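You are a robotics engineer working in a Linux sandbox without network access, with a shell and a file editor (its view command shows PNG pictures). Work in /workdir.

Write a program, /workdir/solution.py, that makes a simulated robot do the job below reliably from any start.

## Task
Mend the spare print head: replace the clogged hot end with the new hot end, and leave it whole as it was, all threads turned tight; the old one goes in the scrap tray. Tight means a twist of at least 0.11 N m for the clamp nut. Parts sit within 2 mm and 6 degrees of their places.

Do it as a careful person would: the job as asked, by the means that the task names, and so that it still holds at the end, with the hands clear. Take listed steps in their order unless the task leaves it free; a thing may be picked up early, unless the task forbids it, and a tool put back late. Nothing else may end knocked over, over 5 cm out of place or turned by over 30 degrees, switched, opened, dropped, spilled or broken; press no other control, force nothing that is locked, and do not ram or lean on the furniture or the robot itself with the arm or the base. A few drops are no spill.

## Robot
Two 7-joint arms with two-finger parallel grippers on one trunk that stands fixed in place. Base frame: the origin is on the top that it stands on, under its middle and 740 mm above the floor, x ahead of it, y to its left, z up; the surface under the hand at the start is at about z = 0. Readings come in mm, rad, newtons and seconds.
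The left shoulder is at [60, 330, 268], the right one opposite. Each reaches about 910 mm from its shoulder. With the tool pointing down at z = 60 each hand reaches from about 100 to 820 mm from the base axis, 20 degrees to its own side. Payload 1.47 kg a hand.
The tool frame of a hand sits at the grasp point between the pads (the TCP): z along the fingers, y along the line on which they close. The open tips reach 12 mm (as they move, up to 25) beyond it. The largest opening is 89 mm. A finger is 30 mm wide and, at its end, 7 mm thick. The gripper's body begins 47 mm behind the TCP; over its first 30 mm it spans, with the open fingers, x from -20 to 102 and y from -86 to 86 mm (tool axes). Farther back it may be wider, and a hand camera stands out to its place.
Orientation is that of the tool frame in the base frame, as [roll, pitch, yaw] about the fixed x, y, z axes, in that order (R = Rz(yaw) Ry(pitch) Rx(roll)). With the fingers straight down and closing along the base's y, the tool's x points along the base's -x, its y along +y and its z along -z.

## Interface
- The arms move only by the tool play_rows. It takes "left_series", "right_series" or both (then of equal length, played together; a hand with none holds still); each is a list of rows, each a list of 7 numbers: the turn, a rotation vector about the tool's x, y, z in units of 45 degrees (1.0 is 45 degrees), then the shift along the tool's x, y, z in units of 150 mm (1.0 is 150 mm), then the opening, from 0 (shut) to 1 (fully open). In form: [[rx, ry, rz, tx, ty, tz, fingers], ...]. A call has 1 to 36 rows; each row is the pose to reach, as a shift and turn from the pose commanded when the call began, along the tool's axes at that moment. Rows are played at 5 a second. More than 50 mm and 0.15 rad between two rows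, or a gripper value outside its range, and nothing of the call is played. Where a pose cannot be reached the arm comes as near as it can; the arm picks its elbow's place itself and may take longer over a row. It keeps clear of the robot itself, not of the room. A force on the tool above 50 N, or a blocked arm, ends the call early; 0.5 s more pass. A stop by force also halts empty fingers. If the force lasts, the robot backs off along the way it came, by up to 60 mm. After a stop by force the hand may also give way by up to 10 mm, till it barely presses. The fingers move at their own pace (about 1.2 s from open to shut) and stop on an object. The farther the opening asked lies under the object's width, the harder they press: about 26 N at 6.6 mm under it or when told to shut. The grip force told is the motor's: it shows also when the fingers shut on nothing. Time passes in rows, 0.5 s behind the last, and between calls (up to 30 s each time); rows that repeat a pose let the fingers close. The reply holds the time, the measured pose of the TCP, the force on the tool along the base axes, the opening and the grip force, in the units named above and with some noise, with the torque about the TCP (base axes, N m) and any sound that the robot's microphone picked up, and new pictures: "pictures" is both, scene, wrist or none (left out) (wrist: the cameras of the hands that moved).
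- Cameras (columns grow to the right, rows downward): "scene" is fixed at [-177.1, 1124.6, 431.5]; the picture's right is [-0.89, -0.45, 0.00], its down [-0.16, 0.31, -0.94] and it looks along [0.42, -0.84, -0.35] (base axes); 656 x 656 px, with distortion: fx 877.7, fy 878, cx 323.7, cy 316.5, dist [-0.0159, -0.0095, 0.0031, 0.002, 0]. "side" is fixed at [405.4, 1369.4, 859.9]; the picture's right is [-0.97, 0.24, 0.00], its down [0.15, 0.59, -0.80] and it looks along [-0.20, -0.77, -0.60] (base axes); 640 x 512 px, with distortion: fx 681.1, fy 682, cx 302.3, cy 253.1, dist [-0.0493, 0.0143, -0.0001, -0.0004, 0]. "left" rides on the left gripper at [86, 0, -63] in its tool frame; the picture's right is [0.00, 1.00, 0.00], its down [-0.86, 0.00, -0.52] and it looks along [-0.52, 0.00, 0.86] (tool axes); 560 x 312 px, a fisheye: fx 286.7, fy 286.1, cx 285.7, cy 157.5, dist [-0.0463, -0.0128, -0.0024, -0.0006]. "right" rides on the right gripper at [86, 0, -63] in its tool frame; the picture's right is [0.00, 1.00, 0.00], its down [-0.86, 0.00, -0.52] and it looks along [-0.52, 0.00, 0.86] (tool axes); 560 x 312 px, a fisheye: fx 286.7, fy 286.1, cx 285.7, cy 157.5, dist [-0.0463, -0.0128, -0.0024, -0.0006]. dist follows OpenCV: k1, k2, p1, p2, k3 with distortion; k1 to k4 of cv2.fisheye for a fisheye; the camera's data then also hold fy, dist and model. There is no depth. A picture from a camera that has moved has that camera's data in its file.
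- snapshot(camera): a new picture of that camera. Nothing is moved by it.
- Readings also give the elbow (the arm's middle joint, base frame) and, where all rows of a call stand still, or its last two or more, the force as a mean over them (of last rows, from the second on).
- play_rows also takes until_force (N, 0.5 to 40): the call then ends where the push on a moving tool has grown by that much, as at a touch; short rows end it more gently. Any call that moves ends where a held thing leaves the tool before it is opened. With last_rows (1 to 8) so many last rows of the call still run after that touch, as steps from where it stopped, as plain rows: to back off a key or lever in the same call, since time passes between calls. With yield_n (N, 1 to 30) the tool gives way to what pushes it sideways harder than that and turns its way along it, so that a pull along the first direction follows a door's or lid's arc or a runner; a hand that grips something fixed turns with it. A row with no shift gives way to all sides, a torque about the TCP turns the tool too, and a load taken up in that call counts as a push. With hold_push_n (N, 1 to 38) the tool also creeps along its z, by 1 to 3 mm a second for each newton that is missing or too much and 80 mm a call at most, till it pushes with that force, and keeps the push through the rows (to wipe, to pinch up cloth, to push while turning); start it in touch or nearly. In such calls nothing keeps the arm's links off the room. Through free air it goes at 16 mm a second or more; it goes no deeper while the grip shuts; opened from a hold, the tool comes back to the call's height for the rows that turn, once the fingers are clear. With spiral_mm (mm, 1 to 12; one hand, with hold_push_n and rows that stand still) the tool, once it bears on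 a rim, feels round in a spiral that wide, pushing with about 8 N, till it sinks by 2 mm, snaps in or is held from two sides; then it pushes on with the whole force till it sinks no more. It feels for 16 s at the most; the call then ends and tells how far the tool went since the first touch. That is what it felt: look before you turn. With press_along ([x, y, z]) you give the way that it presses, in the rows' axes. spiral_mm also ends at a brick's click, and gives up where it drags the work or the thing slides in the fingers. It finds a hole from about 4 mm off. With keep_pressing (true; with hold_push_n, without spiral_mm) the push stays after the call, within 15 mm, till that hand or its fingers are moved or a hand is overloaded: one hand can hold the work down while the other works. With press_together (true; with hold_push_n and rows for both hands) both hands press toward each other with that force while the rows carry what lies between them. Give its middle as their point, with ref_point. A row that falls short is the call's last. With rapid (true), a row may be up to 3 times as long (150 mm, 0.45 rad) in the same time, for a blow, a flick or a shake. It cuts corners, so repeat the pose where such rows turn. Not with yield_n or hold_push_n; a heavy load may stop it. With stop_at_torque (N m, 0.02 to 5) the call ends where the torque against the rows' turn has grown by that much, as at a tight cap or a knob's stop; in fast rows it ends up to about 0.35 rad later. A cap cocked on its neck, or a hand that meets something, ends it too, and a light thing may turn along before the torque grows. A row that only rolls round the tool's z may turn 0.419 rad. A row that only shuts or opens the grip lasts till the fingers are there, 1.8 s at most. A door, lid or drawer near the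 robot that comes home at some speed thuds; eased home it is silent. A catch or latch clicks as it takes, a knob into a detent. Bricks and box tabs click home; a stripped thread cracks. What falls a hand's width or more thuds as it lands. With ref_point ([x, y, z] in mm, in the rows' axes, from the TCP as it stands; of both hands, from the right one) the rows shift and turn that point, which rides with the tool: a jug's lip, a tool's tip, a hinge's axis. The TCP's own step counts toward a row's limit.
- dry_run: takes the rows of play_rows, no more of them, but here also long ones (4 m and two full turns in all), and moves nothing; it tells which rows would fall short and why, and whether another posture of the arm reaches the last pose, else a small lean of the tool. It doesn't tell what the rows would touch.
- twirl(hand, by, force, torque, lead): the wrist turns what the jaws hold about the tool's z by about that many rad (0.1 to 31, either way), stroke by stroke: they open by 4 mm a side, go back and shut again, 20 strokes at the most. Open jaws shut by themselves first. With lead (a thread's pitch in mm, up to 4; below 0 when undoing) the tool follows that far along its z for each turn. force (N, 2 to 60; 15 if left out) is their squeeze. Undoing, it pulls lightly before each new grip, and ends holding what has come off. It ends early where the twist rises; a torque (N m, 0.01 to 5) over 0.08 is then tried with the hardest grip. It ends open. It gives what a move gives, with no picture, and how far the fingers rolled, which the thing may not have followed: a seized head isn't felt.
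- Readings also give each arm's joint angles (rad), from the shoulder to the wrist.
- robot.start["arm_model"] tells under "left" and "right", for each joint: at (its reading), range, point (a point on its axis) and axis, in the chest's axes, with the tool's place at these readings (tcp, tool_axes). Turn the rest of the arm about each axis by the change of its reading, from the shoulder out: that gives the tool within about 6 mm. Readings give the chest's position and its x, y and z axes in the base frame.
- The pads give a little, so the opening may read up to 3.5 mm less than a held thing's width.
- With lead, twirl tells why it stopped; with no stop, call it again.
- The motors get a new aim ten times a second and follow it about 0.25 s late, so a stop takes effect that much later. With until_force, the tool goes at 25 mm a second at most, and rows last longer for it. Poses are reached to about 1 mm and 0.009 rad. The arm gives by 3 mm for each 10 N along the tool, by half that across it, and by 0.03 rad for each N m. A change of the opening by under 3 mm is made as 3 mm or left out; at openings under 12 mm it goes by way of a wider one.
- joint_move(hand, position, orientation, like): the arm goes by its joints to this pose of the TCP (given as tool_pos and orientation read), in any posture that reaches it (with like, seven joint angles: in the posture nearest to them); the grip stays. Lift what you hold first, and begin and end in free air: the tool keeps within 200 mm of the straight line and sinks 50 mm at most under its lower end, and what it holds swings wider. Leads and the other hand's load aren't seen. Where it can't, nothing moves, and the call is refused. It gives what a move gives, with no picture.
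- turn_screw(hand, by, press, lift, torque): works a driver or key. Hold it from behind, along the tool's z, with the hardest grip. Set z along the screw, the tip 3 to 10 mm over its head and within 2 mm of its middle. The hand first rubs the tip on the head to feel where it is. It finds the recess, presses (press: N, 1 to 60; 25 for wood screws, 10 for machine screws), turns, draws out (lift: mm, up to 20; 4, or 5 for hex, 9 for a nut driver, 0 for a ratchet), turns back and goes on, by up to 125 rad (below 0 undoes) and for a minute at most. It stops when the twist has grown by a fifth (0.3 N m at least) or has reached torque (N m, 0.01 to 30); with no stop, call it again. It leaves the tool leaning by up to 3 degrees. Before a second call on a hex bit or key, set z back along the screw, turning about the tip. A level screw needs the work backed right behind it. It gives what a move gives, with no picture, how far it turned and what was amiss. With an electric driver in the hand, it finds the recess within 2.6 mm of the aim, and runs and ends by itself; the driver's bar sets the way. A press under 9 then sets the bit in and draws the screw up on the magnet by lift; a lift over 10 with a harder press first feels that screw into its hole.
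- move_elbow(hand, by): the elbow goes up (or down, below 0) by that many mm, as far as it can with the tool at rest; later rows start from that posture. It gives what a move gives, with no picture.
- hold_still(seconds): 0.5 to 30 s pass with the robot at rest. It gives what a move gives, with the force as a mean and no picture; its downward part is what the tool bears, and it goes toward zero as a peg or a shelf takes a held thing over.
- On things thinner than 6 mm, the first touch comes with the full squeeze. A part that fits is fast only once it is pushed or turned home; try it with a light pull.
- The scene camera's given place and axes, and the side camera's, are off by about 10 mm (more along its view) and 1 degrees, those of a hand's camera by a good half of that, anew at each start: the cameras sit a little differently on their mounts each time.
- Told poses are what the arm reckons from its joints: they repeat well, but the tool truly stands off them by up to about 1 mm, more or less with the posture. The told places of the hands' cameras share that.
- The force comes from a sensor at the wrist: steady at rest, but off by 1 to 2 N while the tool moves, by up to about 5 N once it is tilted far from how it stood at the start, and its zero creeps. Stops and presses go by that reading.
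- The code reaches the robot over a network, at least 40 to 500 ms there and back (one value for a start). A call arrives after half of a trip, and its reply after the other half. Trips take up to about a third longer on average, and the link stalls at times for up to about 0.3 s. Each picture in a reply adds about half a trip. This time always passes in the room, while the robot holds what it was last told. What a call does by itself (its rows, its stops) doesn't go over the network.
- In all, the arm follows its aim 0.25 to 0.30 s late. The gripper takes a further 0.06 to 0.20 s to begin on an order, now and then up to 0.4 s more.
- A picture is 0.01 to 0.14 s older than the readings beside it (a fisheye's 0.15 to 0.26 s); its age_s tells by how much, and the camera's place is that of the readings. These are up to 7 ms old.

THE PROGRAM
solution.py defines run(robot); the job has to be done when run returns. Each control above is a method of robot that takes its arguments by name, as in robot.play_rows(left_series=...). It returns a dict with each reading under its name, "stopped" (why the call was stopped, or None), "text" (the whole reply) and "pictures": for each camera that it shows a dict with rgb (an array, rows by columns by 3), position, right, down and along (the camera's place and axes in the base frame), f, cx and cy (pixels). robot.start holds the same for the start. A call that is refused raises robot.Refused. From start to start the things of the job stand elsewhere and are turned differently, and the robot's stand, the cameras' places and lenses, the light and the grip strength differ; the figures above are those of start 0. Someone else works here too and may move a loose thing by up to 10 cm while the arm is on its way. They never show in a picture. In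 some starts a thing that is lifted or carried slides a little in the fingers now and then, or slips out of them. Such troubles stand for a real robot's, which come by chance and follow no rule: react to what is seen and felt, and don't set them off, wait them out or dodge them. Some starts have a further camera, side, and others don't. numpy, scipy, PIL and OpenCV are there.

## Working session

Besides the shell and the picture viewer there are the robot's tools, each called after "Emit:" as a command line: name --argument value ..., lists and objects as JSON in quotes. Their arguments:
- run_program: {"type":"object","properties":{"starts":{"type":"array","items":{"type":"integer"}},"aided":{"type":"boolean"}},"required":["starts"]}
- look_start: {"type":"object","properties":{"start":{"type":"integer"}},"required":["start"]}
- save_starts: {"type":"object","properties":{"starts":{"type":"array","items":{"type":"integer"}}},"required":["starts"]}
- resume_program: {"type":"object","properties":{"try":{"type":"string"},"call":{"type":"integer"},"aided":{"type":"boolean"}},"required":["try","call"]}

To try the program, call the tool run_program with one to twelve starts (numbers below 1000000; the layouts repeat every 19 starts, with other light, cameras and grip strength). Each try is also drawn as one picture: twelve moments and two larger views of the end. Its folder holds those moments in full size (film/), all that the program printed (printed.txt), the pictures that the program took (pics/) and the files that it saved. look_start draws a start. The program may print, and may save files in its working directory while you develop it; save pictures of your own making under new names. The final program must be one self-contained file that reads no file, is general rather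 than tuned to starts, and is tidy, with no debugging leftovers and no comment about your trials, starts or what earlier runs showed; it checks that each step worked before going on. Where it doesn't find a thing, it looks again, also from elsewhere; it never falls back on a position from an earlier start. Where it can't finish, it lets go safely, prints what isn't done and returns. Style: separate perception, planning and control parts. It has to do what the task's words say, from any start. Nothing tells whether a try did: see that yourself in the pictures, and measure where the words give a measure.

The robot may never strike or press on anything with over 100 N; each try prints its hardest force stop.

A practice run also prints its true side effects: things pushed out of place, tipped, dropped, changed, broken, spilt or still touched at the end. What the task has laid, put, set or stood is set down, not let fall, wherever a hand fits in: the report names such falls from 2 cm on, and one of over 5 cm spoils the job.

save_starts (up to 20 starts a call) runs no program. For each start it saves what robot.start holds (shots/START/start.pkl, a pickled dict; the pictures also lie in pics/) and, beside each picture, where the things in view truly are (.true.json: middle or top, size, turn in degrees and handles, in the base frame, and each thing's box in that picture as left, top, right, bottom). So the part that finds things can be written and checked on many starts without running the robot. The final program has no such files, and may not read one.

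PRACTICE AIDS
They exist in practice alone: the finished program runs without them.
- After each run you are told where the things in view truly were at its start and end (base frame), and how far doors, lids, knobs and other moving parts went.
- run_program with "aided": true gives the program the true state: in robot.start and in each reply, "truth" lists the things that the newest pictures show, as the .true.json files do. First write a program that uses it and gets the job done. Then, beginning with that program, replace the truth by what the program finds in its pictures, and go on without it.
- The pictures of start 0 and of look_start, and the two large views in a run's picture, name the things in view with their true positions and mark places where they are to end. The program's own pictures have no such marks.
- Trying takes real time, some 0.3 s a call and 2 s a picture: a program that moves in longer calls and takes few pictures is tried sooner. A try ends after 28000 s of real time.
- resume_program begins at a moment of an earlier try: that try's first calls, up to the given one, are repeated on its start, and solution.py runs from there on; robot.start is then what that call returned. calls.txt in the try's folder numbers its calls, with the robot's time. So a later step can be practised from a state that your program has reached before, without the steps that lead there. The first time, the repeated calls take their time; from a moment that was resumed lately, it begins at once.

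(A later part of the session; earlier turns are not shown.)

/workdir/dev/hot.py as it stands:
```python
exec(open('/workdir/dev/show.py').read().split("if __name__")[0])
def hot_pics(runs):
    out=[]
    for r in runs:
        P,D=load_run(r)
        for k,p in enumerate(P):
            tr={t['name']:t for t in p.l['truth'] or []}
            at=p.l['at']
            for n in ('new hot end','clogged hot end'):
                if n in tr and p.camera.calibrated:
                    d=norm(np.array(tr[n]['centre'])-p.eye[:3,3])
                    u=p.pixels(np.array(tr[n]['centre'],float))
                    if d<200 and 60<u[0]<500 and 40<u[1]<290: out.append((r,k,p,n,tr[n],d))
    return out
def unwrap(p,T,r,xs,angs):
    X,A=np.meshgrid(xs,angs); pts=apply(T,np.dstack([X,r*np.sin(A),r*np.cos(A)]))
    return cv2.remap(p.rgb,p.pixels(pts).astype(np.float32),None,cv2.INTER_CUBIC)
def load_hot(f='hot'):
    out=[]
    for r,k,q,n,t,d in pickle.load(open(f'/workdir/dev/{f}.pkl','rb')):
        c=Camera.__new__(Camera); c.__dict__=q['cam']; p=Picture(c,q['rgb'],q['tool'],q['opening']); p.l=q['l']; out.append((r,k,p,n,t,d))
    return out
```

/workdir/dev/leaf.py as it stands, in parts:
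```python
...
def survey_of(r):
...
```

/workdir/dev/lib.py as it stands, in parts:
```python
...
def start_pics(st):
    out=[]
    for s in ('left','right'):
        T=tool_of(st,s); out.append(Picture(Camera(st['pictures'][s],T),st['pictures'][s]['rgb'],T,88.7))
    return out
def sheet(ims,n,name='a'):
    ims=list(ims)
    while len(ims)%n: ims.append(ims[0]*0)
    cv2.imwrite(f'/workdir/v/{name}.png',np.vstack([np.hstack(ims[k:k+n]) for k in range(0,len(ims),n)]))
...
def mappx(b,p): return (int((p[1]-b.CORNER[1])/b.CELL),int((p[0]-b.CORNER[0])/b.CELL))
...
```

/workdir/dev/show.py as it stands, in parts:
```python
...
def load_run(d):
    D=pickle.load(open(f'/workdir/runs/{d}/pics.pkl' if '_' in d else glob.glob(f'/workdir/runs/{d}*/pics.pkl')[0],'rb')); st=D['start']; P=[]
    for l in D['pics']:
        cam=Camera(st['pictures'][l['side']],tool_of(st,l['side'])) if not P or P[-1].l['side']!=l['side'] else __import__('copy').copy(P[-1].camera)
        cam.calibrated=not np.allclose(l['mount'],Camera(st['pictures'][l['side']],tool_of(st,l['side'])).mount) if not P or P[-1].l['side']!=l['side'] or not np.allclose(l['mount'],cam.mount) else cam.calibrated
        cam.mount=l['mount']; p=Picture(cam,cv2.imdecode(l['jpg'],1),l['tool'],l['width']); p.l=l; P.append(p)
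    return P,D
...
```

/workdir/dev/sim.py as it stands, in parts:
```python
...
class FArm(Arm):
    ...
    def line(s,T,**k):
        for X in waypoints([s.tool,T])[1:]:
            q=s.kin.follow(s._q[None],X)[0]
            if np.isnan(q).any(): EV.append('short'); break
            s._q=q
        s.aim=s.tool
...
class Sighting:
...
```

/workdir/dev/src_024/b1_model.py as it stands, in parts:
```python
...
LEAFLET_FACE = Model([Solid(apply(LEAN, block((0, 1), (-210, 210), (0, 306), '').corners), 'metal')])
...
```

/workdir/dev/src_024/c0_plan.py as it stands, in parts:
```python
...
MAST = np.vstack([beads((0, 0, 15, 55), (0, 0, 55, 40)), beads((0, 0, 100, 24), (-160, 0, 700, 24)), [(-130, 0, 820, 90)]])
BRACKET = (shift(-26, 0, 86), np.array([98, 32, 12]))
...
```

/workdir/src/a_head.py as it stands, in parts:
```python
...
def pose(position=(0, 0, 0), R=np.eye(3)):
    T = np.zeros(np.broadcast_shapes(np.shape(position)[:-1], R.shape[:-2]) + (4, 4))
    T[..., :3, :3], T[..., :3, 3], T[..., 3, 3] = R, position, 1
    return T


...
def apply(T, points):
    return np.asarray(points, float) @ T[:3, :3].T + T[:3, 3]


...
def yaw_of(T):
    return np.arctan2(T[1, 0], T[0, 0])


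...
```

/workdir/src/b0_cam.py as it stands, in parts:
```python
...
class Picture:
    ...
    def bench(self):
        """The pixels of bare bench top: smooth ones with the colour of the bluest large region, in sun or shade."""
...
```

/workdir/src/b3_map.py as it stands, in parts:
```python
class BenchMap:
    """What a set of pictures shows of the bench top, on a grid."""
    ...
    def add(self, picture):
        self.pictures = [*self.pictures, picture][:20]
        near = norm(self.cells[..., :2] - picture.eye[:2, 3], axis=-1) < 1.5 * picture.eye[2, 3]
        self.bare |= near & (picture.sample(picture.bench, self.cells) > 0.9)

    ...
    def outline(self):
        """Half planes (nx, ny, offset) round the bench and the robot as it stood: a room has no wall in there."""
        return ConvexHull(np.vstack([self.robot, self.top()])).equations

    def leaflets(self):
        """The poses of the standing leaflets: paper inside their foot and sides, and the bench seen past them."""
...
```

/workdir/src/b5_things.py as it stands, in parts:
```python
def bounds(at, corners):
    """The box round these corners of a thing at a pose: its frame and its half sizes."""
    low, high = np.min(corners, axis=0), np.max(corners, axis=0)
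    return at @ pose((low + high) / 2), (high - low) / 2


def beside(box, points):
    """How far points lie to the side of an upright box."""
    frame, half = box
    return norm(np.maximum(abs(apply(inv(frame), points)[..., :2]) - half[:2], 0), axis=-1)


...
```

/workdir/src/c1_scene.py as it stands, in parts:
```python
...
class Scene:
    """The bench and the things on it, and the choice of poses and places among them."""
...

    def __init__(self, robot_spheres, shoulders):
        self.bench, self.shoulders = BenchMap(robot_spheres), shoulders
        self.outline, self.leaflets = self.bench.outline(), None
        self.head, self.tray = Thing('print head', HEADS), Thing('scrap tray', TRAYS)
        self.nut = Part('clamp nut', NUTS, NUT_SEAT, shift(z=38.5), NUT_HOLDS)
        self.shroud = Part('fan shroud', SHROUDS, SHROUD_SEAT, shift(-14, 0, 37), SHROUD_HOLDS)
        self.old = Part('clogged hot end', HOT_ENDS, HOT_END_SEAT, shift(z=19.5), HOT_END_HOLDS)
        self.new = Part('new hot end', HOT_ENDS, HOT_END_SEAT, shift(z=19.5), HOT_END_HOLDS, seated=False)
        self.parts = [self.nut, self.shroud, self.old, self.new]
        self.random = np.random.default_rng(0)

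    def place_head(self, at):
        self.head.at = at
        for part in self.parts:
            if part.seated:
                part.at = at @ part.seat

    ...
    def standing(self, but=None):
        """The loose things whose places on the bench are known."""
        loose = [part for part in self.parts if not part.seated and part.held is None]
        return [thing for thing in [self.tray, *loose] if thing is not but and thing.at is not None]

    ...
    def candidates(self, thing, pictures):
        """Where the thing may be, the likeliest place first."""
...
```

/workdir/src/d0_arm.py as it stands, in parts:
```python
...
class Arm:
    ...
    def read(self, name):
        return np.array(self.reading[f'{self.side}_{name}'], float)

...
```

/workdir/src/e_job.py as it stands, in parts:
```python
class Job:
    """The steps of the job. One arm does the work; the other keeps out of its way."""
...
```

View /workdir/v/b.png

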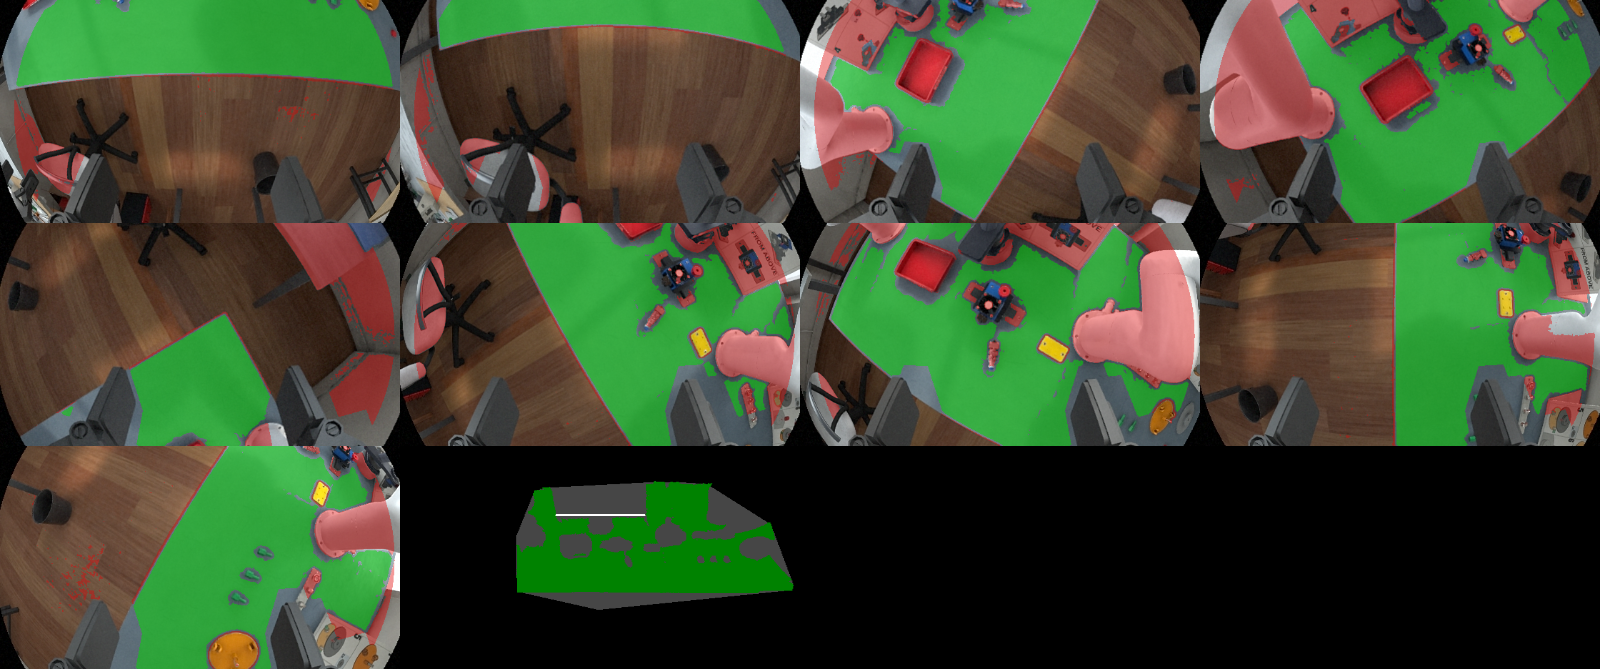

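```bash
cd /workdir; cat src/c0_plan.py; cat dev/sim.py; cat dev/mkscenes.py
```

```text
# =============================================================================
# PLANNING
# =============================================================================

class Kinematics:
    """One arm: spherical shoulder, elbow, offset wrist."""
    UPPER = np.array([52.5, 0, 293])
    FORE = np.array([-77.5, 0, 342.5])
    WRIST = np.array([-76.0, 0, 247])

    def __init__(self, start, side):
        model = start['arm_model'][side]
        self.shoulder = np.add(start['chest position'], model['point'][0])
        self.mirror = np.sign(model['axis'][0][2])
        self.sign = np.array([self.mirror, 1] * 3 + [self.mirror])
        self.low, self.high = np.array(model['range']).T

    def frames(self, q):
        """The frames of the base, the six links and the tool: (..., 8, 4, 4)."""
        q = np.asarray(q) * self.sign
        R = [np.broadcast_to(np.eye(3), q.shape[:-1] + (3, 3))]
        for i in range(7):
            R.append(R[-1] @ rot(1 if i % 2 else 2, q[..., i]))
        R[7] = R[7] @ rot(2, np.pi)
        shoulder = np.broadcast_to(self.shoulder, q.shape[:-1] + (3,))
        elbow = shoulder + R[3] @ self.UPPER
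        wrist = elbow + R[4] @ self.FORE
        origins = [shoulder] * 4 + [elbow, wrist, wrist, wrist + R[6] @ self.WRIST]
        return pose(np.stack(origins, -2), np.stack(R, -3))

    def tool(self, q):
        return self.frames(q)[..., 7, :, :]

    def solve(self, T, roll):
        """The four postures (..., 4, 7) that reach T with a wrist roll; nan where none does."""
        q7 = np.asarray(roll) * self.mirror
        R6 = T[..., :3, :3] @ rot(2, -np.pi - q7)
        reach = T[..., :3, 3] - R6 @ self.WRIST - self.shoulder
        q7 = np.broadcast_to(q7, reach.shape[:-1])
        a, b = norm(self.UPPER), norm(self.FORE)
        bend = np.arctan2(self.UPPER[0], self.UPPER[2]) - np.arctan2(self.FORE[0], self.FORE[2])
        postures = []
        with np.errstate(invalid='ignore', divide='ignore'):
            q4 = np.arccos(((reach ** 2).sum(-1) - a * a - b * b) / (2 * a * b)) + bend
            reach4 = rotate(rot(1, -q4), self.UPPER) + self.FORE
            reach6 = rotate(transposed(R6), reach)
            swing = np.arcsin(-reach6[..., 1] / reach4[..., 0])
            for q5 in (swing, np.pi - swing):
                reach5 = rotate(rot(2, -q5), reach4)
                q6 = np.arctan2(reach5[..., 0], reach5[..., 2]) - np.arctan2(reach6[..., 0], reach6[..., 2])
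                R3 = R6 @ rot(1, -q6) @ rot(2, -q5) @ rot(1, -q4)
                for s in (1, -1):
                    q1 = np.arctan2(s * R3[..., 1, 2], s * R3[..., 0, 2])
                    q2 = s * np.arccos(np.clip(R3[..., 2, 2], -1, 1))
                    q3 = np.arctan2(s * R3[..., 2, 1], -s * R3[..., 2, 0])
                    postures.append(np.stack([q1, q2, q3, q4, wrap(q5), wrap(q6), q7], -1))
        return np.stack(postures, -2) * self.sign

    def room(self, q):
        """How far postures are from the nearest joint limit."""
        return np.nan_to_num(np.minimum(q - self.low, self.high - q).min(-1), nan=-1.0)

    def postures(self, T):
        q = self.solve(T, np.linspace(-2.9, 2.9, 97)).reshape(-1, 7)
        return q[self.room(q) > 0.06]

    def follow(self, q, T):
        """For each posture the nearest one that reaches T; nan where there is none near."""
        rolls = q[:, 6:] + np.linspace(-0.3, 0.3, 13)
        found = self.solve(T, rolls).reshape(len(q), -1, 7)
        gap = np.where(self.room(found) > 0.04, norm(found - q[:, None], axis=-1), np.inf)
        best = found[np.arange(len(q)), gap.argmin(1)]
        best[gap.min(1) > 0.9] = np.nan
        return best


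def beads(*knots):
    """Spheres (x, y, z, r) strung along a line of knots."""
    knots = np.array(knots, float)
    parts = [knots[:1]]
    for a, b in zip(knots, knots[1:]):
        count = int(np.ceil(norm((b - a)[:3]) / (0.9 * min(a[3], b[3]))))
        parts.append(np.linspace(a, b, count + 1)[1:])
    return np.vstack(parts)


# The right arm's base and links as spheres in their frames; the left arm is its mirror image.
LINKS = (
    np.vstack([beads((0, 0, -250, 50), (0, 0, -110, 48), (0, 0, -30, 52)), [(0, 0, -290, 68), (-75, 0, -228, 30)]]),
    beads((0, -5, 0, 52), (0, 70, 0, 52)),
    beads((0, 70, 45, 52), (0, 70, 95, 52), (0, 0, 95, 48), (0, 0, 215, 43)),
    beads((-0, 0, 240, 42), (20, 22, 275, 42), (52.5, 22, 293, 42), (52.5, -55, 293, 42)),
    beads((0, -58, 0, 42), (-77, -65, 85, 42), (-77, 0, 85, 42), (-77, 0, 175, 42)),
    beads((0, -10, -150, 34), (0, -50, -110, 30), (0, -65, -60, 30), (0, -60, 0, 32)),
    np.vstack([beads((0, 0, 0, 42), (0, -35, 0, 42)), beads((-38, 0, 0, 41), (-76, 0, 0, 40), (-76, 0, 40, 40))]),
)
MAST = np.vstack([beads((0, 0, 15, 55), (0, 0, 55, 40)), beads((0, 0, 100, 24), (-160, 0, 700, 24)), [(-130, 0, 820, 90)]])
BRACKET = (shift(-26, 0, 86), np.array([98, 32, 12]))
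OPEN = 88.7


def tip_reach(opening):
    """How far the finger tips reach beyond the TCP."""
    return np.interp(opening, (0, 20, 30, 44, 60, 75, OPEN), (24.3, 25.3, 24.9, 23.7, 21.3, 17.6, 12.4))


def hand_spheres(opening):
    """The gripper and its camera as spheres in the tool frame."""
    tip, half = tip_reach(opening), opening / 2
    knuckle = np.interp(opening, (0, 20, 44, OPEN), (54, 62, 72, 86)), np.interp(opening, (20, 44, OPEN), (-45, -52, -72))
    side = [(x, half + 3.5, tip - 4.5, 4.5) for x in (-11, 0, 11)]
    side += [(x, half + 2, tip - 1.5, 1.5) for x in (-14, 14)]
    side += [(x, half + 7.5, tip - z, 9) for x in (-7, 7) for z in (20, 35)]
    side += [(0, half + 15, tip - 56, 17), (0, knuckle[0] - 15, knuckle[1], 18), (0, 28, -72, 26), (0, 20, -112, 35)]
    middle = [(0, 0, -70, 25), (0, 0, -145, 44), (0, 0, -175, 50), (-38, 0, -103, 26),
              (93, 0, -83, 22), (72, 0, -100, 14), (52, 0, -114, 14)]
    return np.vstack([side, np.multiply(side, (1, -1, 1, 1)), middle])


class Obstacles:
    """What an arm has to stay clear of: a floor level, the walls, boxes (pose, half sizes) and spheres."""
    OVERHANG = 45       # how far the arms may go beyond the outline of the bench

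    def __init__(self, floor, outline, boxes, spheres):
        self.floor, self.outline, self.boxes = floor, outline, [BRACKET, *boxes]
        self.spheres = np.vstack([MAST, spheres])

    def distance(self, points):
        beyond = (points[..., :2] @ self.outline[:, :2].T + self.outline[:, 2]).max(-1)
        gap = np.minimum(points[..., 2] - self.floor, self.OVERHANG - beyond)
        for frame, half in self.boxes:
            outside = abs(apply(inv(frame), points)) - half
            np.minimum(gap, norm(np.maximum(outside, 0), axis=-1) + np.minimum(outside.max(-1), 0), out=gap)
        squares = (points ** 2).sum(-1)[..., None] - 2 * points @ self.spheres[:, :3].T + (self.spheres[:, :3] ** 2).sum(-1)
        return np.minimum(gap, (np.sqrt(abs(squares)) - self.spheres[:, 3]).min(-1))

    def clearance(self, tools, hand):
        """The least gap of a hand's spheres at each of these tool poses."""
        centres = hand[:, :3] @ transposed(tools[..., :3, :3]) + tools[..., None, :3, 3]
        return (self.distance(centres) - hand[:, 3]).min(-1)


def tilt_of(tools):
    """How far tools lean from pointing straight down."""
    return np.arccos(np.clip(-tools[..., 2, 2], -1, 1))


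def waypoints(poses):
    """These poses, with more put between them until the steps are short."""
    dense = [poses[0]]
    for a, b in zip(poses, poses[1:]):
        way = untwist(inv(a) @ b)
        count = int(max(norm(way[:3]) / 55, norm(way[3:]) / 0.27)) + 1
        dense += [a @ twist(way * k / count) for k in range(1, count + 1)]
    return np.array(dense)


class Planner:
    """Clear postures of one arm, and routes between them."""
    MARGIN = 16.0
    SELF_MARGIN = 12.0          # on top of that, since the robot refuses to come close to itself
    EFFORT = np.array([1, 1, 0.7, 1, 0.7, 0.7, 0.4])

    def __init__(self, kinematics):
        self.kin = kinematics
        self.links = [spheres * (1, kinematics.mirror, 1, 1) for spheres in LINKS]
        self.random = np.random.default_rng(0)
        self.shunned = []       # postures that the robot would not take

    def body(self, q, hand):
        """The spheres of each of the eight bodies in the base frame."""
        frames = self.kin.frames(q)
        bodies = []
        for i, spheres in enumerate(self.links + [hand]):
            centres = spheres[:, :3] @ transposed(frames[..., i, :3, :3]) + frames[..., i, None, :3, 3]
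            radii = np.broadcast_to(spheres[:, 3:], centres.shape[:-1] + (1,))
            bodies.append(np.concatenate([centres, radii], -1))
        return bodies

    def self_clearance(self, bodies):
        gap = np.inf
        for near, far in (((0, 1, 2), (5, 6, 7)), ((0, 1), (4,)), ((3, 4), (7,))):
            a = np.concatenate([bodies[i] for i in near], -2)[..., None, :]
            b = np.concatenate([bodies[i] for i in far], -2)[..., None, :, :]
            gap = np.minimum(gap, (norm(a[..., :3] - b[..., :3], axis=-1) - a[..., 3] - b[..., 3]).min((-1, -2)))
        return gap

    def arm_clearance(self, q, hand, obstacles):
        """The least gap of the links to the obstacles, and of the arm and hand to themselves."""
        bodies = self.body(q, hand)
        links = np.concatenate(bodies[3:7], -2)
        gap = np.minimum((obstacles.distance(links[..., :3]) - links[..., 3]).min(-1),
                         self.self_clearance(bodies) - self.SELF_MARGIN)
        for posture in self.shunned:
            gap = np.minimum(gap, 50 * norm((q - posture) * self.EFFORT, axis=-1))
        return gap

    def clearance(self, q, hand, obstacles):
        return np.minimum(self.arm_clearance(q, hand, obstacles), obstacles.clearance(self.kin.tool(q), hand))

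    def rate(self, q, poses, hand, obstacles):
        """The cost of working through these tool poses from each posture; inf where it can't be done."""
        cost = np.zeros(len(q))
        for T in poses:
            live = np.isfinite(cost)
            if not live.any():
                break
            after = self.kin.follow(q[live], T)
            gap = np.nan_to_num(self.arm_clearance(after, hand, obstacles), nan=-1.0)
            strain = np.maximum(0, 35 - gap) / 8 + 15 * np.maximum(0, 0.3 - self.kin.room(after))
            cost[live] = np.maximum(cost[live], np.where(gap > 10, strain, np.inf))
            q = q.copy()
            q[live] = after
        return cost

    def entries(self, poses, hand, obstacles):
        """The postures at the first pose from which all the poses can be worked through, with their costs."""
        q = self.kin.postures(poses[0])
        cost = self.rate(q, poses, hand, obstacles)
        return q[np.isfinite(cost)], cost[np.isfinite(cost)]

    def route(self, start, goals, costs, hand, obstacles):
        """Waypoints from start to the cheapest goal in reach, and its index. The tool leans no more than it has to."""
        own = float(self.clearance(start, hand, obstacles))
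        costs = costs + np.where(self.clearance(goals, hand, obstacles) > min(own, 4), 0, np.inf)
        distances = norm((goals - start) * self.EFFORT, axis=1)

        def passable(a, b):
            q = np.linspace(a, b, int(abs(b - a).max() / 0.035) + 2)
            tools = self.kin.tool(q)
            if tilt_of(tools).max() > max(tilt, tilt_of(tools[[0, -1]]).max() + 0.1):
                return False
            # Close to either end the route may be as tight as that end is.
            way = np.r_[0, np.cumsum(norm(np.diff(tools[:, :3, 3], axis=0), axis=1))]
            gap = self.clearance(q, hand, obstacles)
            need = np.minimum(np.minimum(gap[0] + way / 10, gap[-1] + (way[-1] - way) / 10) - 1.5, self.MARGIN)
            return (gap >= need).all()

        tilt, direct = 0.6, costs + distances
        for i in np.argsort(direct)[:12]:
            if direct[i] < direct.min() + 1 and passable(start, goals[i]):
                return [goals[i]], i
        chosen = np.union1d(np.argsort(costs + 0.15 * distances)[:150], np.argsort(direct)[:50])
        chosen = chosen[np.isfinite(costs[chosen])]
        for count, tilt in ((4000, 0.6), (8000, 1.35), (20000, 1.5)) if len(chosen) else ():
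            anchors = self.kin.tool(np.vstack([start, goals[chosen]]))[:, :3, 3]
            nodes = np.vstack([start, goals[chosen], self.roadmap(anchors, count, tilt, hand, obstacles)])
            path = self.search(nodes, costs[chosen], passable)
            if path:
                return self.shorten(nodes[path], passable)[1:], chosen[path[-1] - 1]
        raise OutOfReach('no clear way for the arm')

    def roadmap(self, anchors, count, tilt, hand, obstacles):
        """Clear postures with the tool pointing down or leaning by up to tilt, over the anchors and all round."""
        uniform = self.random.uniform
        places = uniform((-150, -450, 130), (550, 450, 600), (count, 3)) + self.kin.shoulder * (0, 1, 0)
        near = count // 4
        places[:near] = anchors[0] + uniform((-60, -60, 0), (60, 60, 220), (near, 3))
        places[near:2 * near] = self.random.choice(anchors[1:], near) + uniform((-60, -60, 0), (60, 60, 220), (near, 3))
        lean = rot(1, np.maximum(0, uniform(-0.5, tilt - 0.1, count)))
        tools = pose(places, rot(2, uniform(-np.pi, np.pi, count)) @ lean @ rot(2, uniform(-np.pi, np.pi, count))) @ DOWN
        q = self.kin.solve(tools, uniform(-2.9, 2.9, count)).reshape(-1, 7)
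        q = self.random.permutation(q[self.kin.room(q) > 0.08])[:count // 2]
        gaps = [self.clearance(part, hand, obstacles) for part in np.array_split(q, len(q) // 200 + 1)]
        return q[np.concatenate(gaps) > self.MARGIN]

    def search(self, nodes, goal_costs, passable):
        """The cheapest way from node 0 to one of the next nodes, checking only the edges that it takes."""
        count = len(nodes)
        lengths, neighbours = cKDTree(nodes * self.EFFORT).query(nodes * self.EFFORT, min(count, 40))
        graph = csr_matrix((lengths.ravel() ** 1.2 + 0.01, neighbours.ravel(), np.arange(count + 1) * lengths.shape[1]))
        graph = graph.maximum(graph.T).tocsr()
        checked = set()
        for _ in range(400):
            distance, before = csgraph.dijkstra(graph, indices=0, return_predecessors=True)
            total = distance[1:len(goal_costs) + 1] + goal_costs
            if not np.isfinite(total.min()):
                break
            path = [1 + total.argmin()]
            while path[0]:
                path.insert(0, before[path[0]])
            edges = set(zip(path, path[1:]))
            if edges <= checked:
                return path
            for a, b in edges - checked:
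                if passable(nodes[a], nodes[b]):
                    checked.add((a, b))
                else:
                    graph[a, b] = graph[b, a] = np.inf
        return None

    @staticmethod
    def shorten(path, passable):
        kept, i = [path[0]], 0
        while i < len(path) - 1:
            i = next(j for j in range(len(path) - 1, i, -1) if j == i + 1 or passable(path[i], path[j]))
            kept.append(path[i])
        return kept

exec(open('/workdir/dev/lib.py').read())
SC=pickle.load(open('/workdir/dev/scenes.pkl','rb'))
class FArm(Arm):
    def __init__(s,robot,side):
        s._q=np.array(robot.start[side+'_joint angles']); s._w=88.7; s.kin=Kinematics(robot.start,side); super().__init__(robot,side); s.dist=0; s.tilt=0
    tool=property(lambda s:s.kin.tool(s._q)); q=property(lambda s:s._q); width=property(lambda s:s._w)
    def line(s,T,**k):
        for X in waypoints([s.tool,T])[1:]:
            q=s.kin.follow(s._q[None],X)[0]
            if np.isnan(q).any(): EV.append('short'); break
            s._q=q
        s.aim=s.tool
    def fingers(s,o): s.opening=o; s._w=o if o else 22
    def follow(s,way):
        for g in way:
            s.dist+=abs(g-s._q).max()
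            if s.load and tilt_of(s.kin.tool(np.linspace(s._q,g,20))).max()>.7: EV.append('tilt')
            s._q=g
        s.aim=s.tool
    def picture(s): return None
class FJob(Job):
    def picture(s): return None
    def survey(s):
        for a in s.arms: a.line(raised(a.aim,max(0,370-a.tool[2,3])))
    def sight_load(s): return type('P',(),{'tool':s.arm.tool})
    def home_in(s,part,grip): s.arm.line(part.at@grip); return True
    def shut_on(s,part): s.arm.fingers(0); return True
    def lower(s,goal,h,b): s.arm.line(goal); return 0
    def insert(s,part,seat,proud=0): s.arm.line(part.carrier(s.scene.head.at@seat)); return s.scene.head.at
    def inspect(s,part): part.at=s.scene.head.at@part.seat; s.arm.line(raised(s.arm.aim,30)); return np.zeros(6),None
    def confirm(s,t,p): return any(s.can_travel(s.scene.views(t.middle,d)) for d in (230,320)) or EV.append('noview') or True
    def calibrate(s,t):
        if len(list(s.look_round(t,(260,185,185,260))))<4: raise Trouble('cal')
        s.arm.camera.calibrated=True
    def change_hands(s): EV.append('swap'); super().change_hands()
    def unfitness(s,a): u=super().unfitness(a); EV.append('%.1f'%u); return u
    def unscrew(s):
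        n=s.scene.nut; s.arm.fingers(n.hold.opening); g,a=s.reach_over_nut(False); EV.append('%.1f'%a); s.arm.line(n.at@g); s.arm.line(n.at@g@turn(a)); s.arm.take(n,inv(n.grip)); s.rise()
    def fit_nut(s,n):
        g,a=s.reach_over_nut(True); EV.append('%.1f'%a); s.arm.line(s.scene.head.at@NUT_SEAT@g); s.arm.release(); n.seated=True; return True
    def travel(s,o,near=()):
        try: return super().travel(o,near)
        except OutOfReach as e:
            if near or s.arm.load: EV.append('!'+str(e)[9:13]); global LAST; LAST=(s,o,near,s.arm,s.arm.q,s.arm.hand,s.other.spheres()); WHY and why(*LAST)
            raise
Arm=FArm; Thing.spot=lambda *a:True; heater_roll=lambda *a:0; fuse=lambda s,g,*a,**k:g
class Sighting:
    def __init__(s,*a,**k): s.picture=None
Thing.spot=lambda *a:Sighting()
Part.measure_held=lambda *a:True
WHY=False
def why(job,options,near,arm,q,hand,sph):
    sc=job.scene; pl=arm.planner; print('WHY',arm.side,[t.name for t in near],len(options),'other tool',job.other.tool[:3,3])
    for c,poses in sorted(options,key=lambda o:o[0])[:5]:
        P=waypoints(poses); ob=sc.obstacles(sph,near); free=sc.obstacles(sph)
        cen=hand[:,:3]@transposed(P[:,:3,:3])+P[:,None,:3,3]; g=ob.distance(cen)-hand[:,3]; i,j=np.unravel_index(g.argmin(),g.shape)
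        Q=arm.kin.postures(P[0]); Q2=arm.kin.postures(P[-1])
        def best(Q):
            if not len(Q): return None
            b=pl.body(Q,hand); links=np.concatenate(b[3:7],-2); o=(free.distance(links[...,:3])-links[...,3]).min(-1); se=pl.self_clearance(b); k=np.minimum(o,se).argmax(); return len(Q),'obst %.0f self %.0f'%(o[k],se[k]),Q[k].round(1).tolist()
        print(' ',P[-1][:3,3],'yaw %.0f'%np.degrees(yaw_of(P[-1])),'hand gap %.1f'%g.min(),hand[j],cen[i,j],'first %.1f'%free.clearance(P[0],hand),best(Q),best(Q2))
    raise Trouble('why')
def make(n,seed=0):
    S=SC[n]; tr=S['truth']
    class Rb: start=S['start']; Refused=ZeroDivisionError
    job=FJob(Rb); sc=job.scene; sc.bench.bare=S['bare']; sc.outline=S['outline']; rng=np.random.default_rng(seed+100*n)
    LF=[flat(*t['centre'][:2],0,np.radians(t['yaw']+90))@shift(-96.5) for k,t in tr.items() if k[0]=='leaflet']
    if n==7: LF=[flat(-68,149,0,np.pi)]
    if n==15: LF=[flat(-66,57,0,np.pi)]
    sc.leaflets=LF; sc.bench.leaflets=lambda:LF
    g=lambda nm,z:flat(*tr[nm]['centre'][:2],z,np.radians(tr[nm]['yaw']+90))
    at={sc.head:g('fan shroud',0)@shift(2),sc.new:g('new hot end',11),sc.tray:g('scrap tray',0)@turn(np.pi/2)}
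    if seed:
        room=ndimage.distance_transform_edt(S['bare'])*4; pts=sc.bench.cells[room>35]; pts=pts[norm(pts-at[sc.new][:3,3],axis=1)<110]
        if len(pts): at[sc.new]=flat(*rng.choice(pts)[:2],11,rng.uniform(-3.2,3.2))
        for a in job.arms: a.planner.random=rng
    sc.candidates=lambda t,p:[at[t]]
    return job
def sim(n,seed=0):
    global EV; EV=[]; job=make(n,seed); t0=time.time()
    try:
        for k,(name,step) in enumerate(job.steps()): EV.append('|'); step()
    except Trouble as e: EV.append('FAIL '+str(e))
    print(n,seed,job.arm.side[0],' '.join(EV),'rad %.0f cpu %.0f'%(sum(a.dist for a in job.arms),time.time()-t0),flush=True)
    return job
if __name__=='__main__' and sys.argv[0].endswith('sim.py'):
    def f(a): sim(*a)
    seeds=eval(sys.argv[1]); ns=[int(a) for a in sys.argv[2:]] or sorted(SC)
    with multiprocessing.Pool(2) as P: P.map(f,[(n,s) for n in ns for s in seeds],1)
exec(open('/workdir/dev/hot.py').read())
out={}
try: out=pickle.load(open('/workdir/dev/scenes.pkl','rb'))
except FileNotFoundError: pass
for d in sorted(sum((glob.glob(f'/workdir/runs/{a}_*') for a in sys.argv[1:]),[])):
    r=os.path.basename(d); P,D=load_run(r); st=D['start']
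    class Rb: start=st
    job=Job(Rb); b=job.scene.bench
    for p in start_pics(st): b.add(p)
    n=next((k for k,p in enumerate(P) if p.l['at']['print head'] is not None),len(P))
    for p in P[:n]: b.add(p)
    outline=b.outline()
    for p in P[n:n+8]: b.add(p)
    tr={}
    for p in P[:n+8][::-1]:
        for t in p.l['truth'] or []:
            if 'centre' in t: tr[t['name'] if t['name'] in('fan shroud','new hot end','scrap tray') else (t['name'],*t['centre'][:2])]=t
    st={k:v for k,v in st.items() if k not in('pictures','truth')}; st['pictures']={s:{**D['start']['pictures'][s],'rgb':np.zeros((2,2,3))} for s in('left','right')}
    out[int(r.split('start')[1])%19]=dict(start=st,bare=b.bare,outline=outline,truth=tr)
pickle.dump(out,open('/workdir/dev/scenes.pkl','wb')); print(sorted(out))
```

```bash
cd /workdir; cat > dev/bl.py <<'E'
exec(open('/workdir/dev/leaf.py').read())
def f(r):
    P,D=load_run(r); st=D['start']
    class Rb: start=st
    job=Job(Rb); sc=job.scene; b=sc.bench
    n=next((k for k,p in enumerate(P) if p.l['at']['print head'] is not None),len(P))
    for p in start_pics(st)+P[:n]: b.add(p)
    sc.outline=b.outline()
    for p in P[n:n+7]: b.add(p)
    at=P[min(len(P)-1,n+9)].l['at']; sc.place_head(at['print head']); sc.tray.at=at['scrap tray']; sc.new.at=at['new hot end']; sc.leaflets=b.leaflets()
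    b.pictures=[]
    return r,sc
if __name__=='__main__':
    import multiprocessing
    R=[os.path.basename(os.path.dirname(d)) for d in sorted(glob.glob('/workdir/runs/02*/pics.pkl'))]
    def g(r):
        r,sc=f(r); return r,dict(bare=sc.bench.bare,outline=sc.outline,head=sc.head.at,tray=sc.tray.at,new=sc.new.at,leaflets=sc.leaflets,shoulders=sc.shoulders)
    with multiprocessing.Pool(2) as P: pickle.dump(dict(P.map(g,R,1)),open('/workdir/dev/maps.pkl','wb'))
E
export OMP_NUM_THREADS=1; time python3 dev/bl.py
cat > /tmp/bl2.py <<'E'
exec(open('/workdir/dev/lib.py').read())
M=pickle.load(open('/workdir/dev/maps.pkl','rb')); ims=[]
for r,m in M.items():
    sc=Scene(MAST,m['shoulders']); b=sc.bench; b.bare=m['bare']; sc.outline=m['outline']; sc.place_head(m['head']); sc.tray.at=m['tray']; sc.new.at=m['new']; sc.leaflets=m['leaflets']
    top=ConvexHull(b.top()).equations
    unseen=~b.bare&((b.cells[...,:2]@top[:,:2].T+top[:,2]).max(-1)<0)
    known=[t.box() for t in [sc.head,*sc.standing()]]+[bounds(l,[(0,-210,0),(195,210,0)]) for l in sc.leaflets]+[(pose(s),np.array([70,70,0])) for s in sc.shoulders]+[BRACKET]
    for box in known: unseen&=beside(box,b.cells)>20
    core=ndimage.distance_transform_edt(unseen)*4>40
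    d=ndimage.distance_transform_edt(~core)*4-40 if core.any() else np.full(core.shape,1e3)
    im=np.zeros(b.bare.shape+(3,),np.uint8); im[(b.cells[...,:2]@sc.outline[:,:2].T+sc.outline[:,2]).max(-1)<0]=70; im[b.bare]=(0,130,0); im[d<0]=(0,0,255)
    for l in sc.leaflets: cv2.line(im,mappx(b,apply(l,(0,-210,0))),mappx(b,apply(l,(0,210,0))),(255,255,255),2)
    cv2.circle(im,mappx(b,sc.head.at[:3,3]),5,(255,0,0),-1)
    im=cv2.resize(im[30:300],(266,151),interpolation=cv2.INTER_AREA); cv2.putText(im,r[1:3]+'_'+r[9:]+' L%d'%(int(r[9:])%19),(0,12),0,.4,(0,255,255),1); ims.append(im)
sheet(ims,6)
E
python3 /tmp/bl2.py
```

```text
multiprocessing.pool.RemoteTraceback: 
"""
Traceback (most recent call last):
  File "/workdir/dev/bl.py", line 17, in g
    r,sc=f(r); return r,dict(bare=sc.bench.bare,outline=sc.outline,head=sc.head.at,tray=sc.tray.at,new=sc.new.at,leaflets=sc.leaflets,shoulders=sc.shoulders)
         ~^^^
  File "/workdir/dev/bl.py", line 10, in f
    at=P[min(len(P)-1,n+9)].l['at']; sc.place_head(at['print head']); sc.tray.at=at['scrap tray']; sc.new.at=at['new hot end']; sc.leaflets=b.leaflets()
                                     ~~~~~~~~~~~~~^^^^^^^^^^^^^^^^^^
  File "/workdir/src/c1_scene.py", line 86, in place_head
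    part.at = at @ part.seat
              ~~~^~~~~~~~~~~
ValueError: matmul: Input operand 0 does not have enough dimensions (has 0, gufunc core with signature (n?,k),(k,m?)->(n?,m?) requires 1)
"""

The above exception was the direct cause of the following exception:

Traceback (most recent call last):
  File "/workdir/dev/bl.py", line 18, in <module>
    with multiprocessing.Pool(2) as P: pickle.dump(dict(P.map(g,R,1)),open('/workdir/dev/maps.pkl','wb'))
                                                        ~~~~~^^^^^^^
ValueError: matmul: Input operand 0 does not have enough dimensions (has 0, gufunc core with signature (n?,k),(k,m?)->(n?,m?) requires 1)

real	2m33.303s
user	4m53.132s
sys	0m6.148s
Traceback (most recent call last):
  File "/tmp/bl2.py", line 2, in <module>
    M=pickle.load(open('/workdir/dev/maps.pkl','rb')); ims=[]
                  ~~~~^^^^^^^^^^^^^^^^^^^^^^^^^^^^^^
FileNotFoundError: [Errno 2] No such file or directory: '/workdir/dev/maps.pkl'
```

View /workdir/v/a.png

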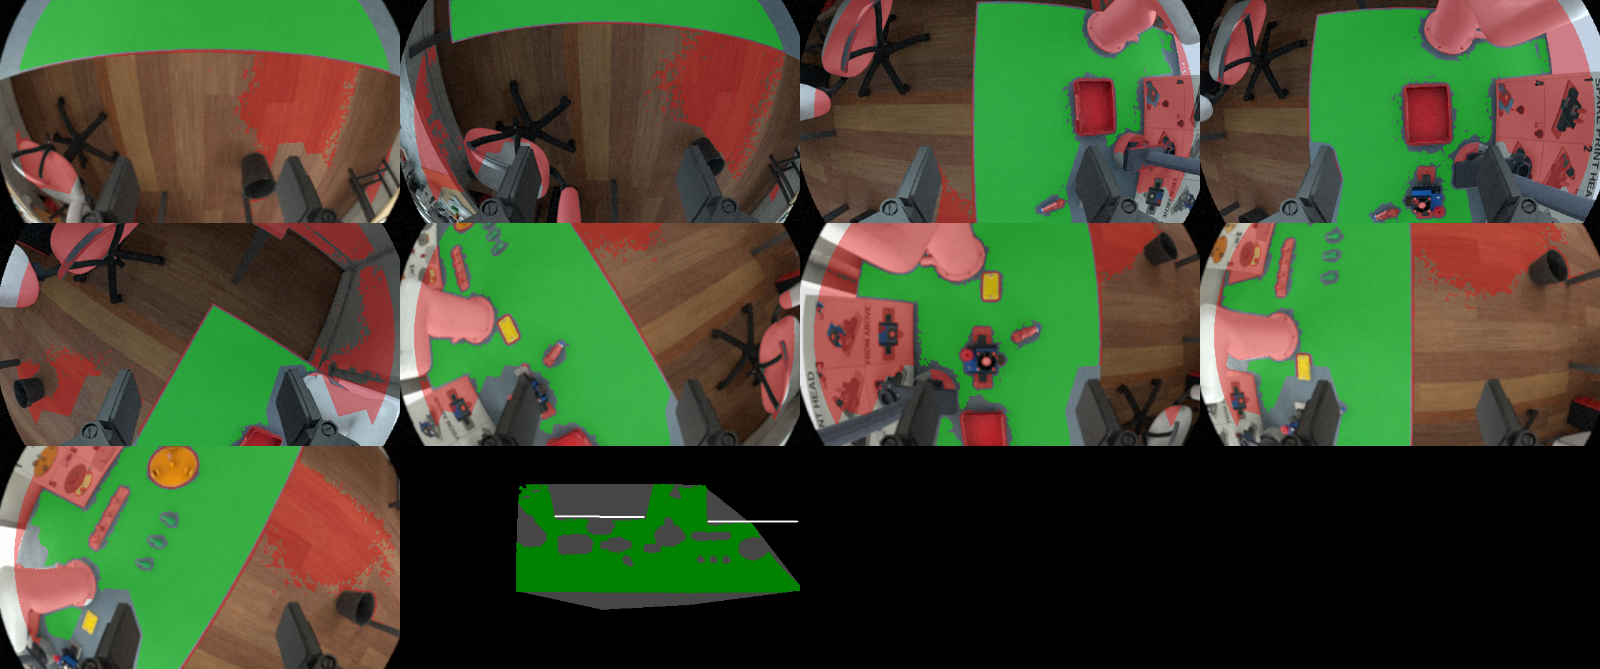

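```bash
cd /workdir; sed -i "s/at=P\[min(len(P)-1,n+9)\].l\['at'\];/at=[p.l['at'] for p in P[:n+10] if p.l['at']['print head'] is not None][-1:] or [{'print head':shift(230,270),'scrap tray':None,'new hot end':None}]; at=at[0];/" dev/bl.py; export OMP_NUM_THREADS=1; time python3 dev/bl.py 2>&1 | tail -3; python3 /tmp/bl2.py
```

```text
real	2m35.582s
user	4m57.492s
sys	0m5.903s
```

View /workdir/v/a.png

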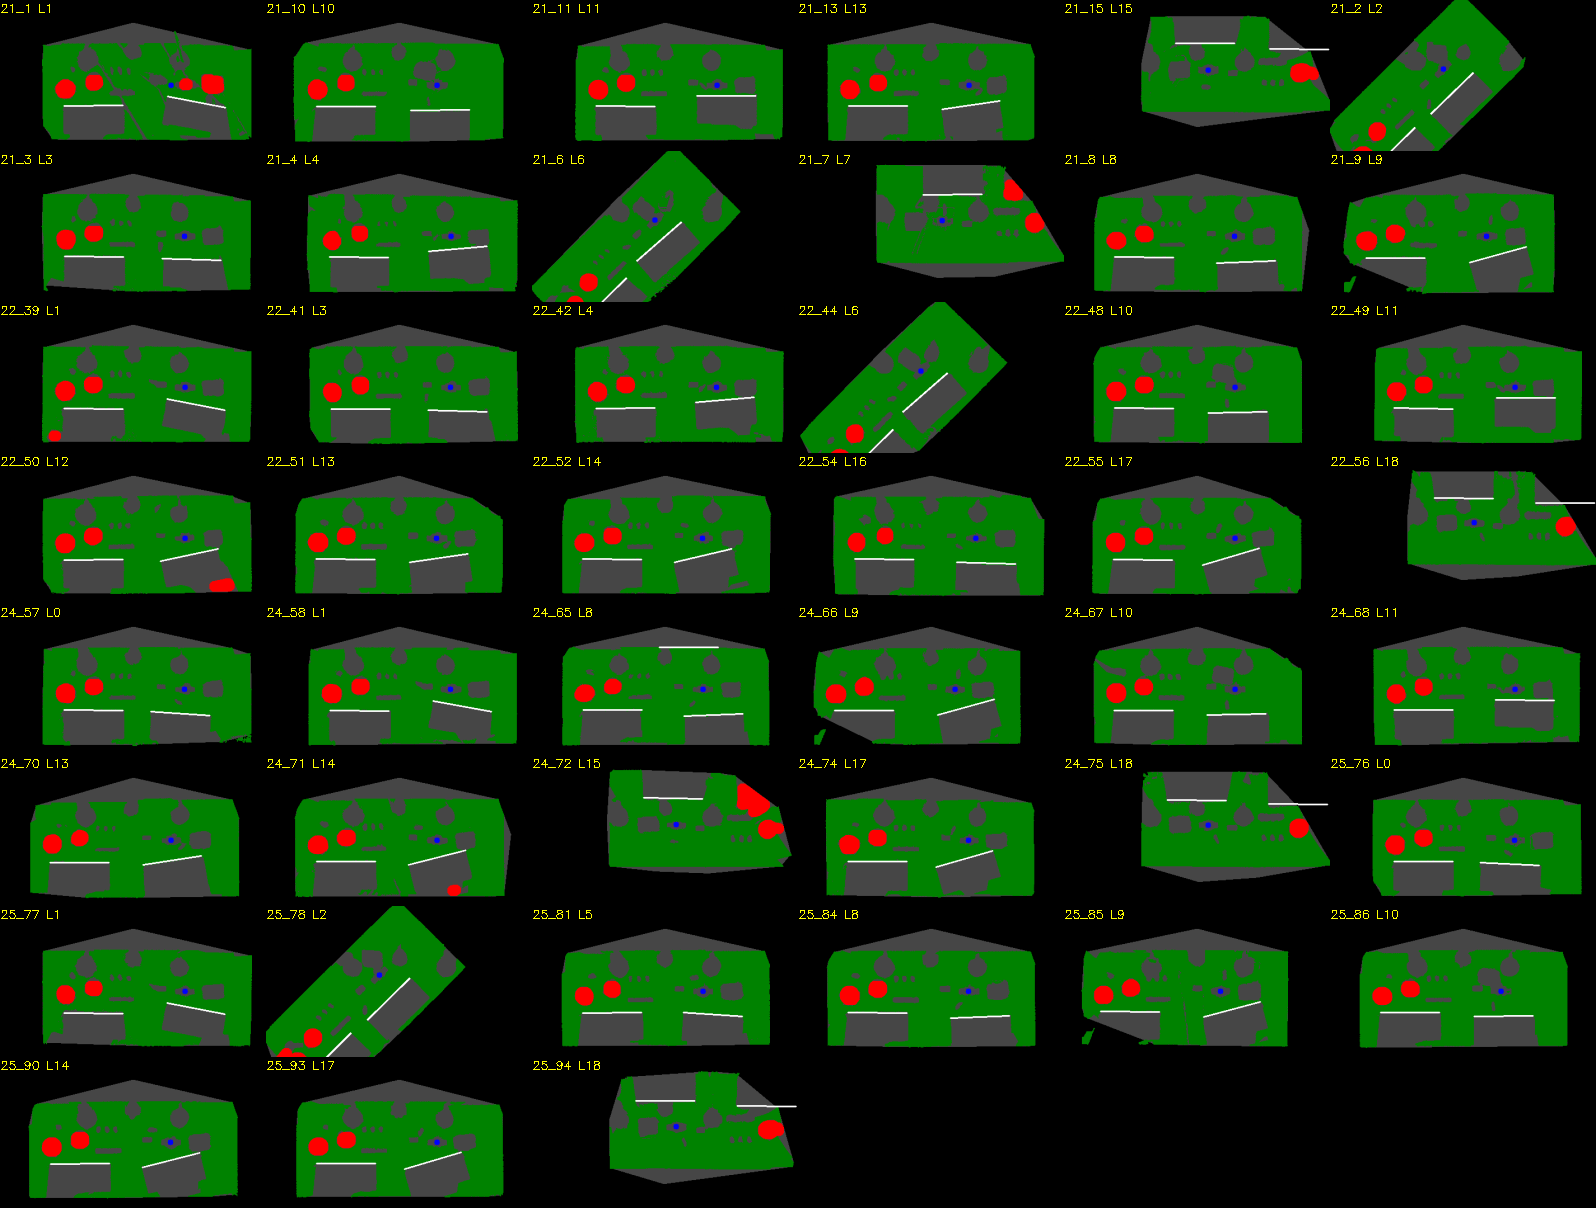

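```bash
cd /workdir; cat > /tmp/t.py <<'E'
exec(open('/workdir/dev/bl.py').read().split("if __name__=='__main__':\n    import multiprocessing\n    R=[os.path.basename(os.path.dirname")[0])
_t=BenchMap.traced
def tr(self,guess,support):
    S=sorted((s for s in [Sighting(LEAFLET_FACE, picture, guess, (8, 8, 8, 0.02, 0.02, 0.02), (10, 8, 6, 4, 3, 2)) for picture in self.pictures] if s.count>40),key=lambda s:-s.support)
    out=_t(self,guess,support); print(guess[:2,3],'%.0f'%np.degrees(yaw_of(guess)),'need %.2f'%support,[(round(s.support,2),s.count) for s in S[:4]],out is not None); return out
BenchMap.traced=tr
for r in ('024_start65','024_start72','025_start94'): print(r); f(r)
BenchMap.traced=_t
b,tr=survey_of('021_start1'); sc=Scene(MAST,[np.array([60,330,268.]),np.array([60,-330,268.])]); sc.bench=b; sc.outline=b.outline(); sc.leaflets=b.leaflets()
print(len(b.pictures))
for t in (sc.head,sc.tray,sc.new): print(t.name,[a[:2,3] for a in sc.candidates(t,b.pictures)])
print({t['name']:t.get('centre') for t in tr if t['name'] in('fan shroud','scrap tray','new hot end')})
E
python3 /tmp/t.py; grep -n "LEAFLET" src/b1_model.py
```

```text
024_start65
[ 380.11 -375.99] 1 need 0.60 [(1.0, 107), (0.95, 212), (0.94, 80), (0.81, 151)] True
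[419.12 344.86] 3 need 0.60 [(1.0, 52), (1.0, 47), (0.99, 73), (0.98, 41)] True
[ -68.14 -430.26] -180 need 0.86 [(0.47, 72), (0.34, 112), (0.33, 134), (0.22, 89)] False
[ -64.57 -533.2 ] 180 need 0.86 [(0.52, 63), (0.46, 65), (0.3, 106), (0.14, 111)] False
[ -66.08 -398.02] -177 need 0.87 [(0.48, 80), (0.35, 118), (0.34, 155), (0.15, 87)] False
[ 620.2 -115.3] -0 need 0.89 [(0.57, 118), (0.34, 87), (0.2, 206), (0.19, 91)] False
[ 624.03 -199.16] 3 need 0.90 [(0.51, 92), (0.44, 154), (0.28, 85), (0.26, 205)] False
[-73.54 171.28] 178 need 0.91 [(1.0, 44), (0.96, 52), (0.75, 49), (0.71, 93)] True
024_start72
[-68.04  58.25] 179 need 0.60 [(0.94, 70), (0.87, 65), (0.72, 64), (0.69, 103)] True
[-17.72 730.9 ] -179 need 0.68 [(0.69, 47), (0.55, 74), (0.21, 106)] False
[-223.87  513.65] 90 need 0.80 [(0.44, 111), (0.25, 92), (0.03, 126)] False
[ -86.91 -374.91] -78 need 0.83 [(0.3, 155), (0.2, 160), (0.15, 94), (0.14, 83)] False
[-179.83  512.34] 93 need 0.86 [(0.52, 78), (0.17, 114), (0.03, 135)] False
[-124.36  512.54] 90 need 0.87 [(0.5, 76), (0.26, 82), (0.19, 75), (0.13, 143)] False
[ -98.86 -360.89] -63 need 0.90 [(0.43, 50), (0.35, 48), (0.2, 63), (0.17, 72)] False
[-48.73 737.4 ] -169 need 0.90 [(0.66, 92), (0.21, 86), (0.01, 104)] False
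[-12.54 765.03] -151 need 0.91 [(0.22, 107), (0.22, 97), (0.15, 72), (0.12, 43)] False
025_start94
[-61.72   3.27] -179 need 0.60 [(0.94, 52), (0.94, 50), (0.93, 44), (0.91, 61)] True
[  2.55 750.15] -159 need 0.84 [(0.38, 46), (0.36, 80), (0.27, 109), (0.17, 71)] False
[-26.03 724.31] -180 need 0.88 [(0.96, 73), (0.87, 67), (0.74, 47), (0.67, 74)] True
[ -94.92 -344.87] -63 need 0.91 [(0.4, 52), (0.19, 53), (0.08, 189), (0.08, 223)] False
10
print head [array([215.93, 373.87])]
scrap tray [array([229.19, 573.65])]
new hot end [array([279.34, -32.11]), array([ 281.88, -146.89]), array([229.02, 306.78]), array([194.81, 150.99]), array([282.06, -33.97]), array([343.47, 399.23]), array([339.72, 378.23]), array([239.79, 438.61]), array([ 86.  , 286.74]), array([241.61, 312.57]), array([466.58, 224.93]), array([397.99, 606.33]), array([ 24.58, 287.02]), array([316.77, 267.89]), array([621.22,  37.42]), array([392.77, -90.27]), array([270.1 , 295.06]), array([ 313.93, -478.45]), array([552.53, -94.03]), array([186.23, 375.65]), array([ 535.07, -484.78]), array([  98.62, -307.77]), array([108.09, 366.77]), array([ 33.85, 378.1 ]), array([213.82, 447.33]), array([ 214.03, -501.52]), array([222.56, 411.23]), array([-97.49, 281.67]), array([  92.67, -306.34]), array([-46.83, 485.4 ]), array([460.27, -70.45]), array([  41.21, -513.43]), array([  25.21, -415.14]), array([-18.6 , 189.65])]
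{'new hot end': [196.0, 146.0, 11.0], 'fan shroud': [228.0, 370.0, 50.0], 'scrap tray': [230.0, 570.0, 13.0]}
118:LEAFLET_FACE = Model([Solid(apply(LEAN, block((0, 1), (-210, 210), (0, 306), '').corners), 'metal')])
119:LEAFLET = Model(LEAFLET_FACE.solids + [block((0, 190), (-210, 210), (0, 1), 'metal')])
```

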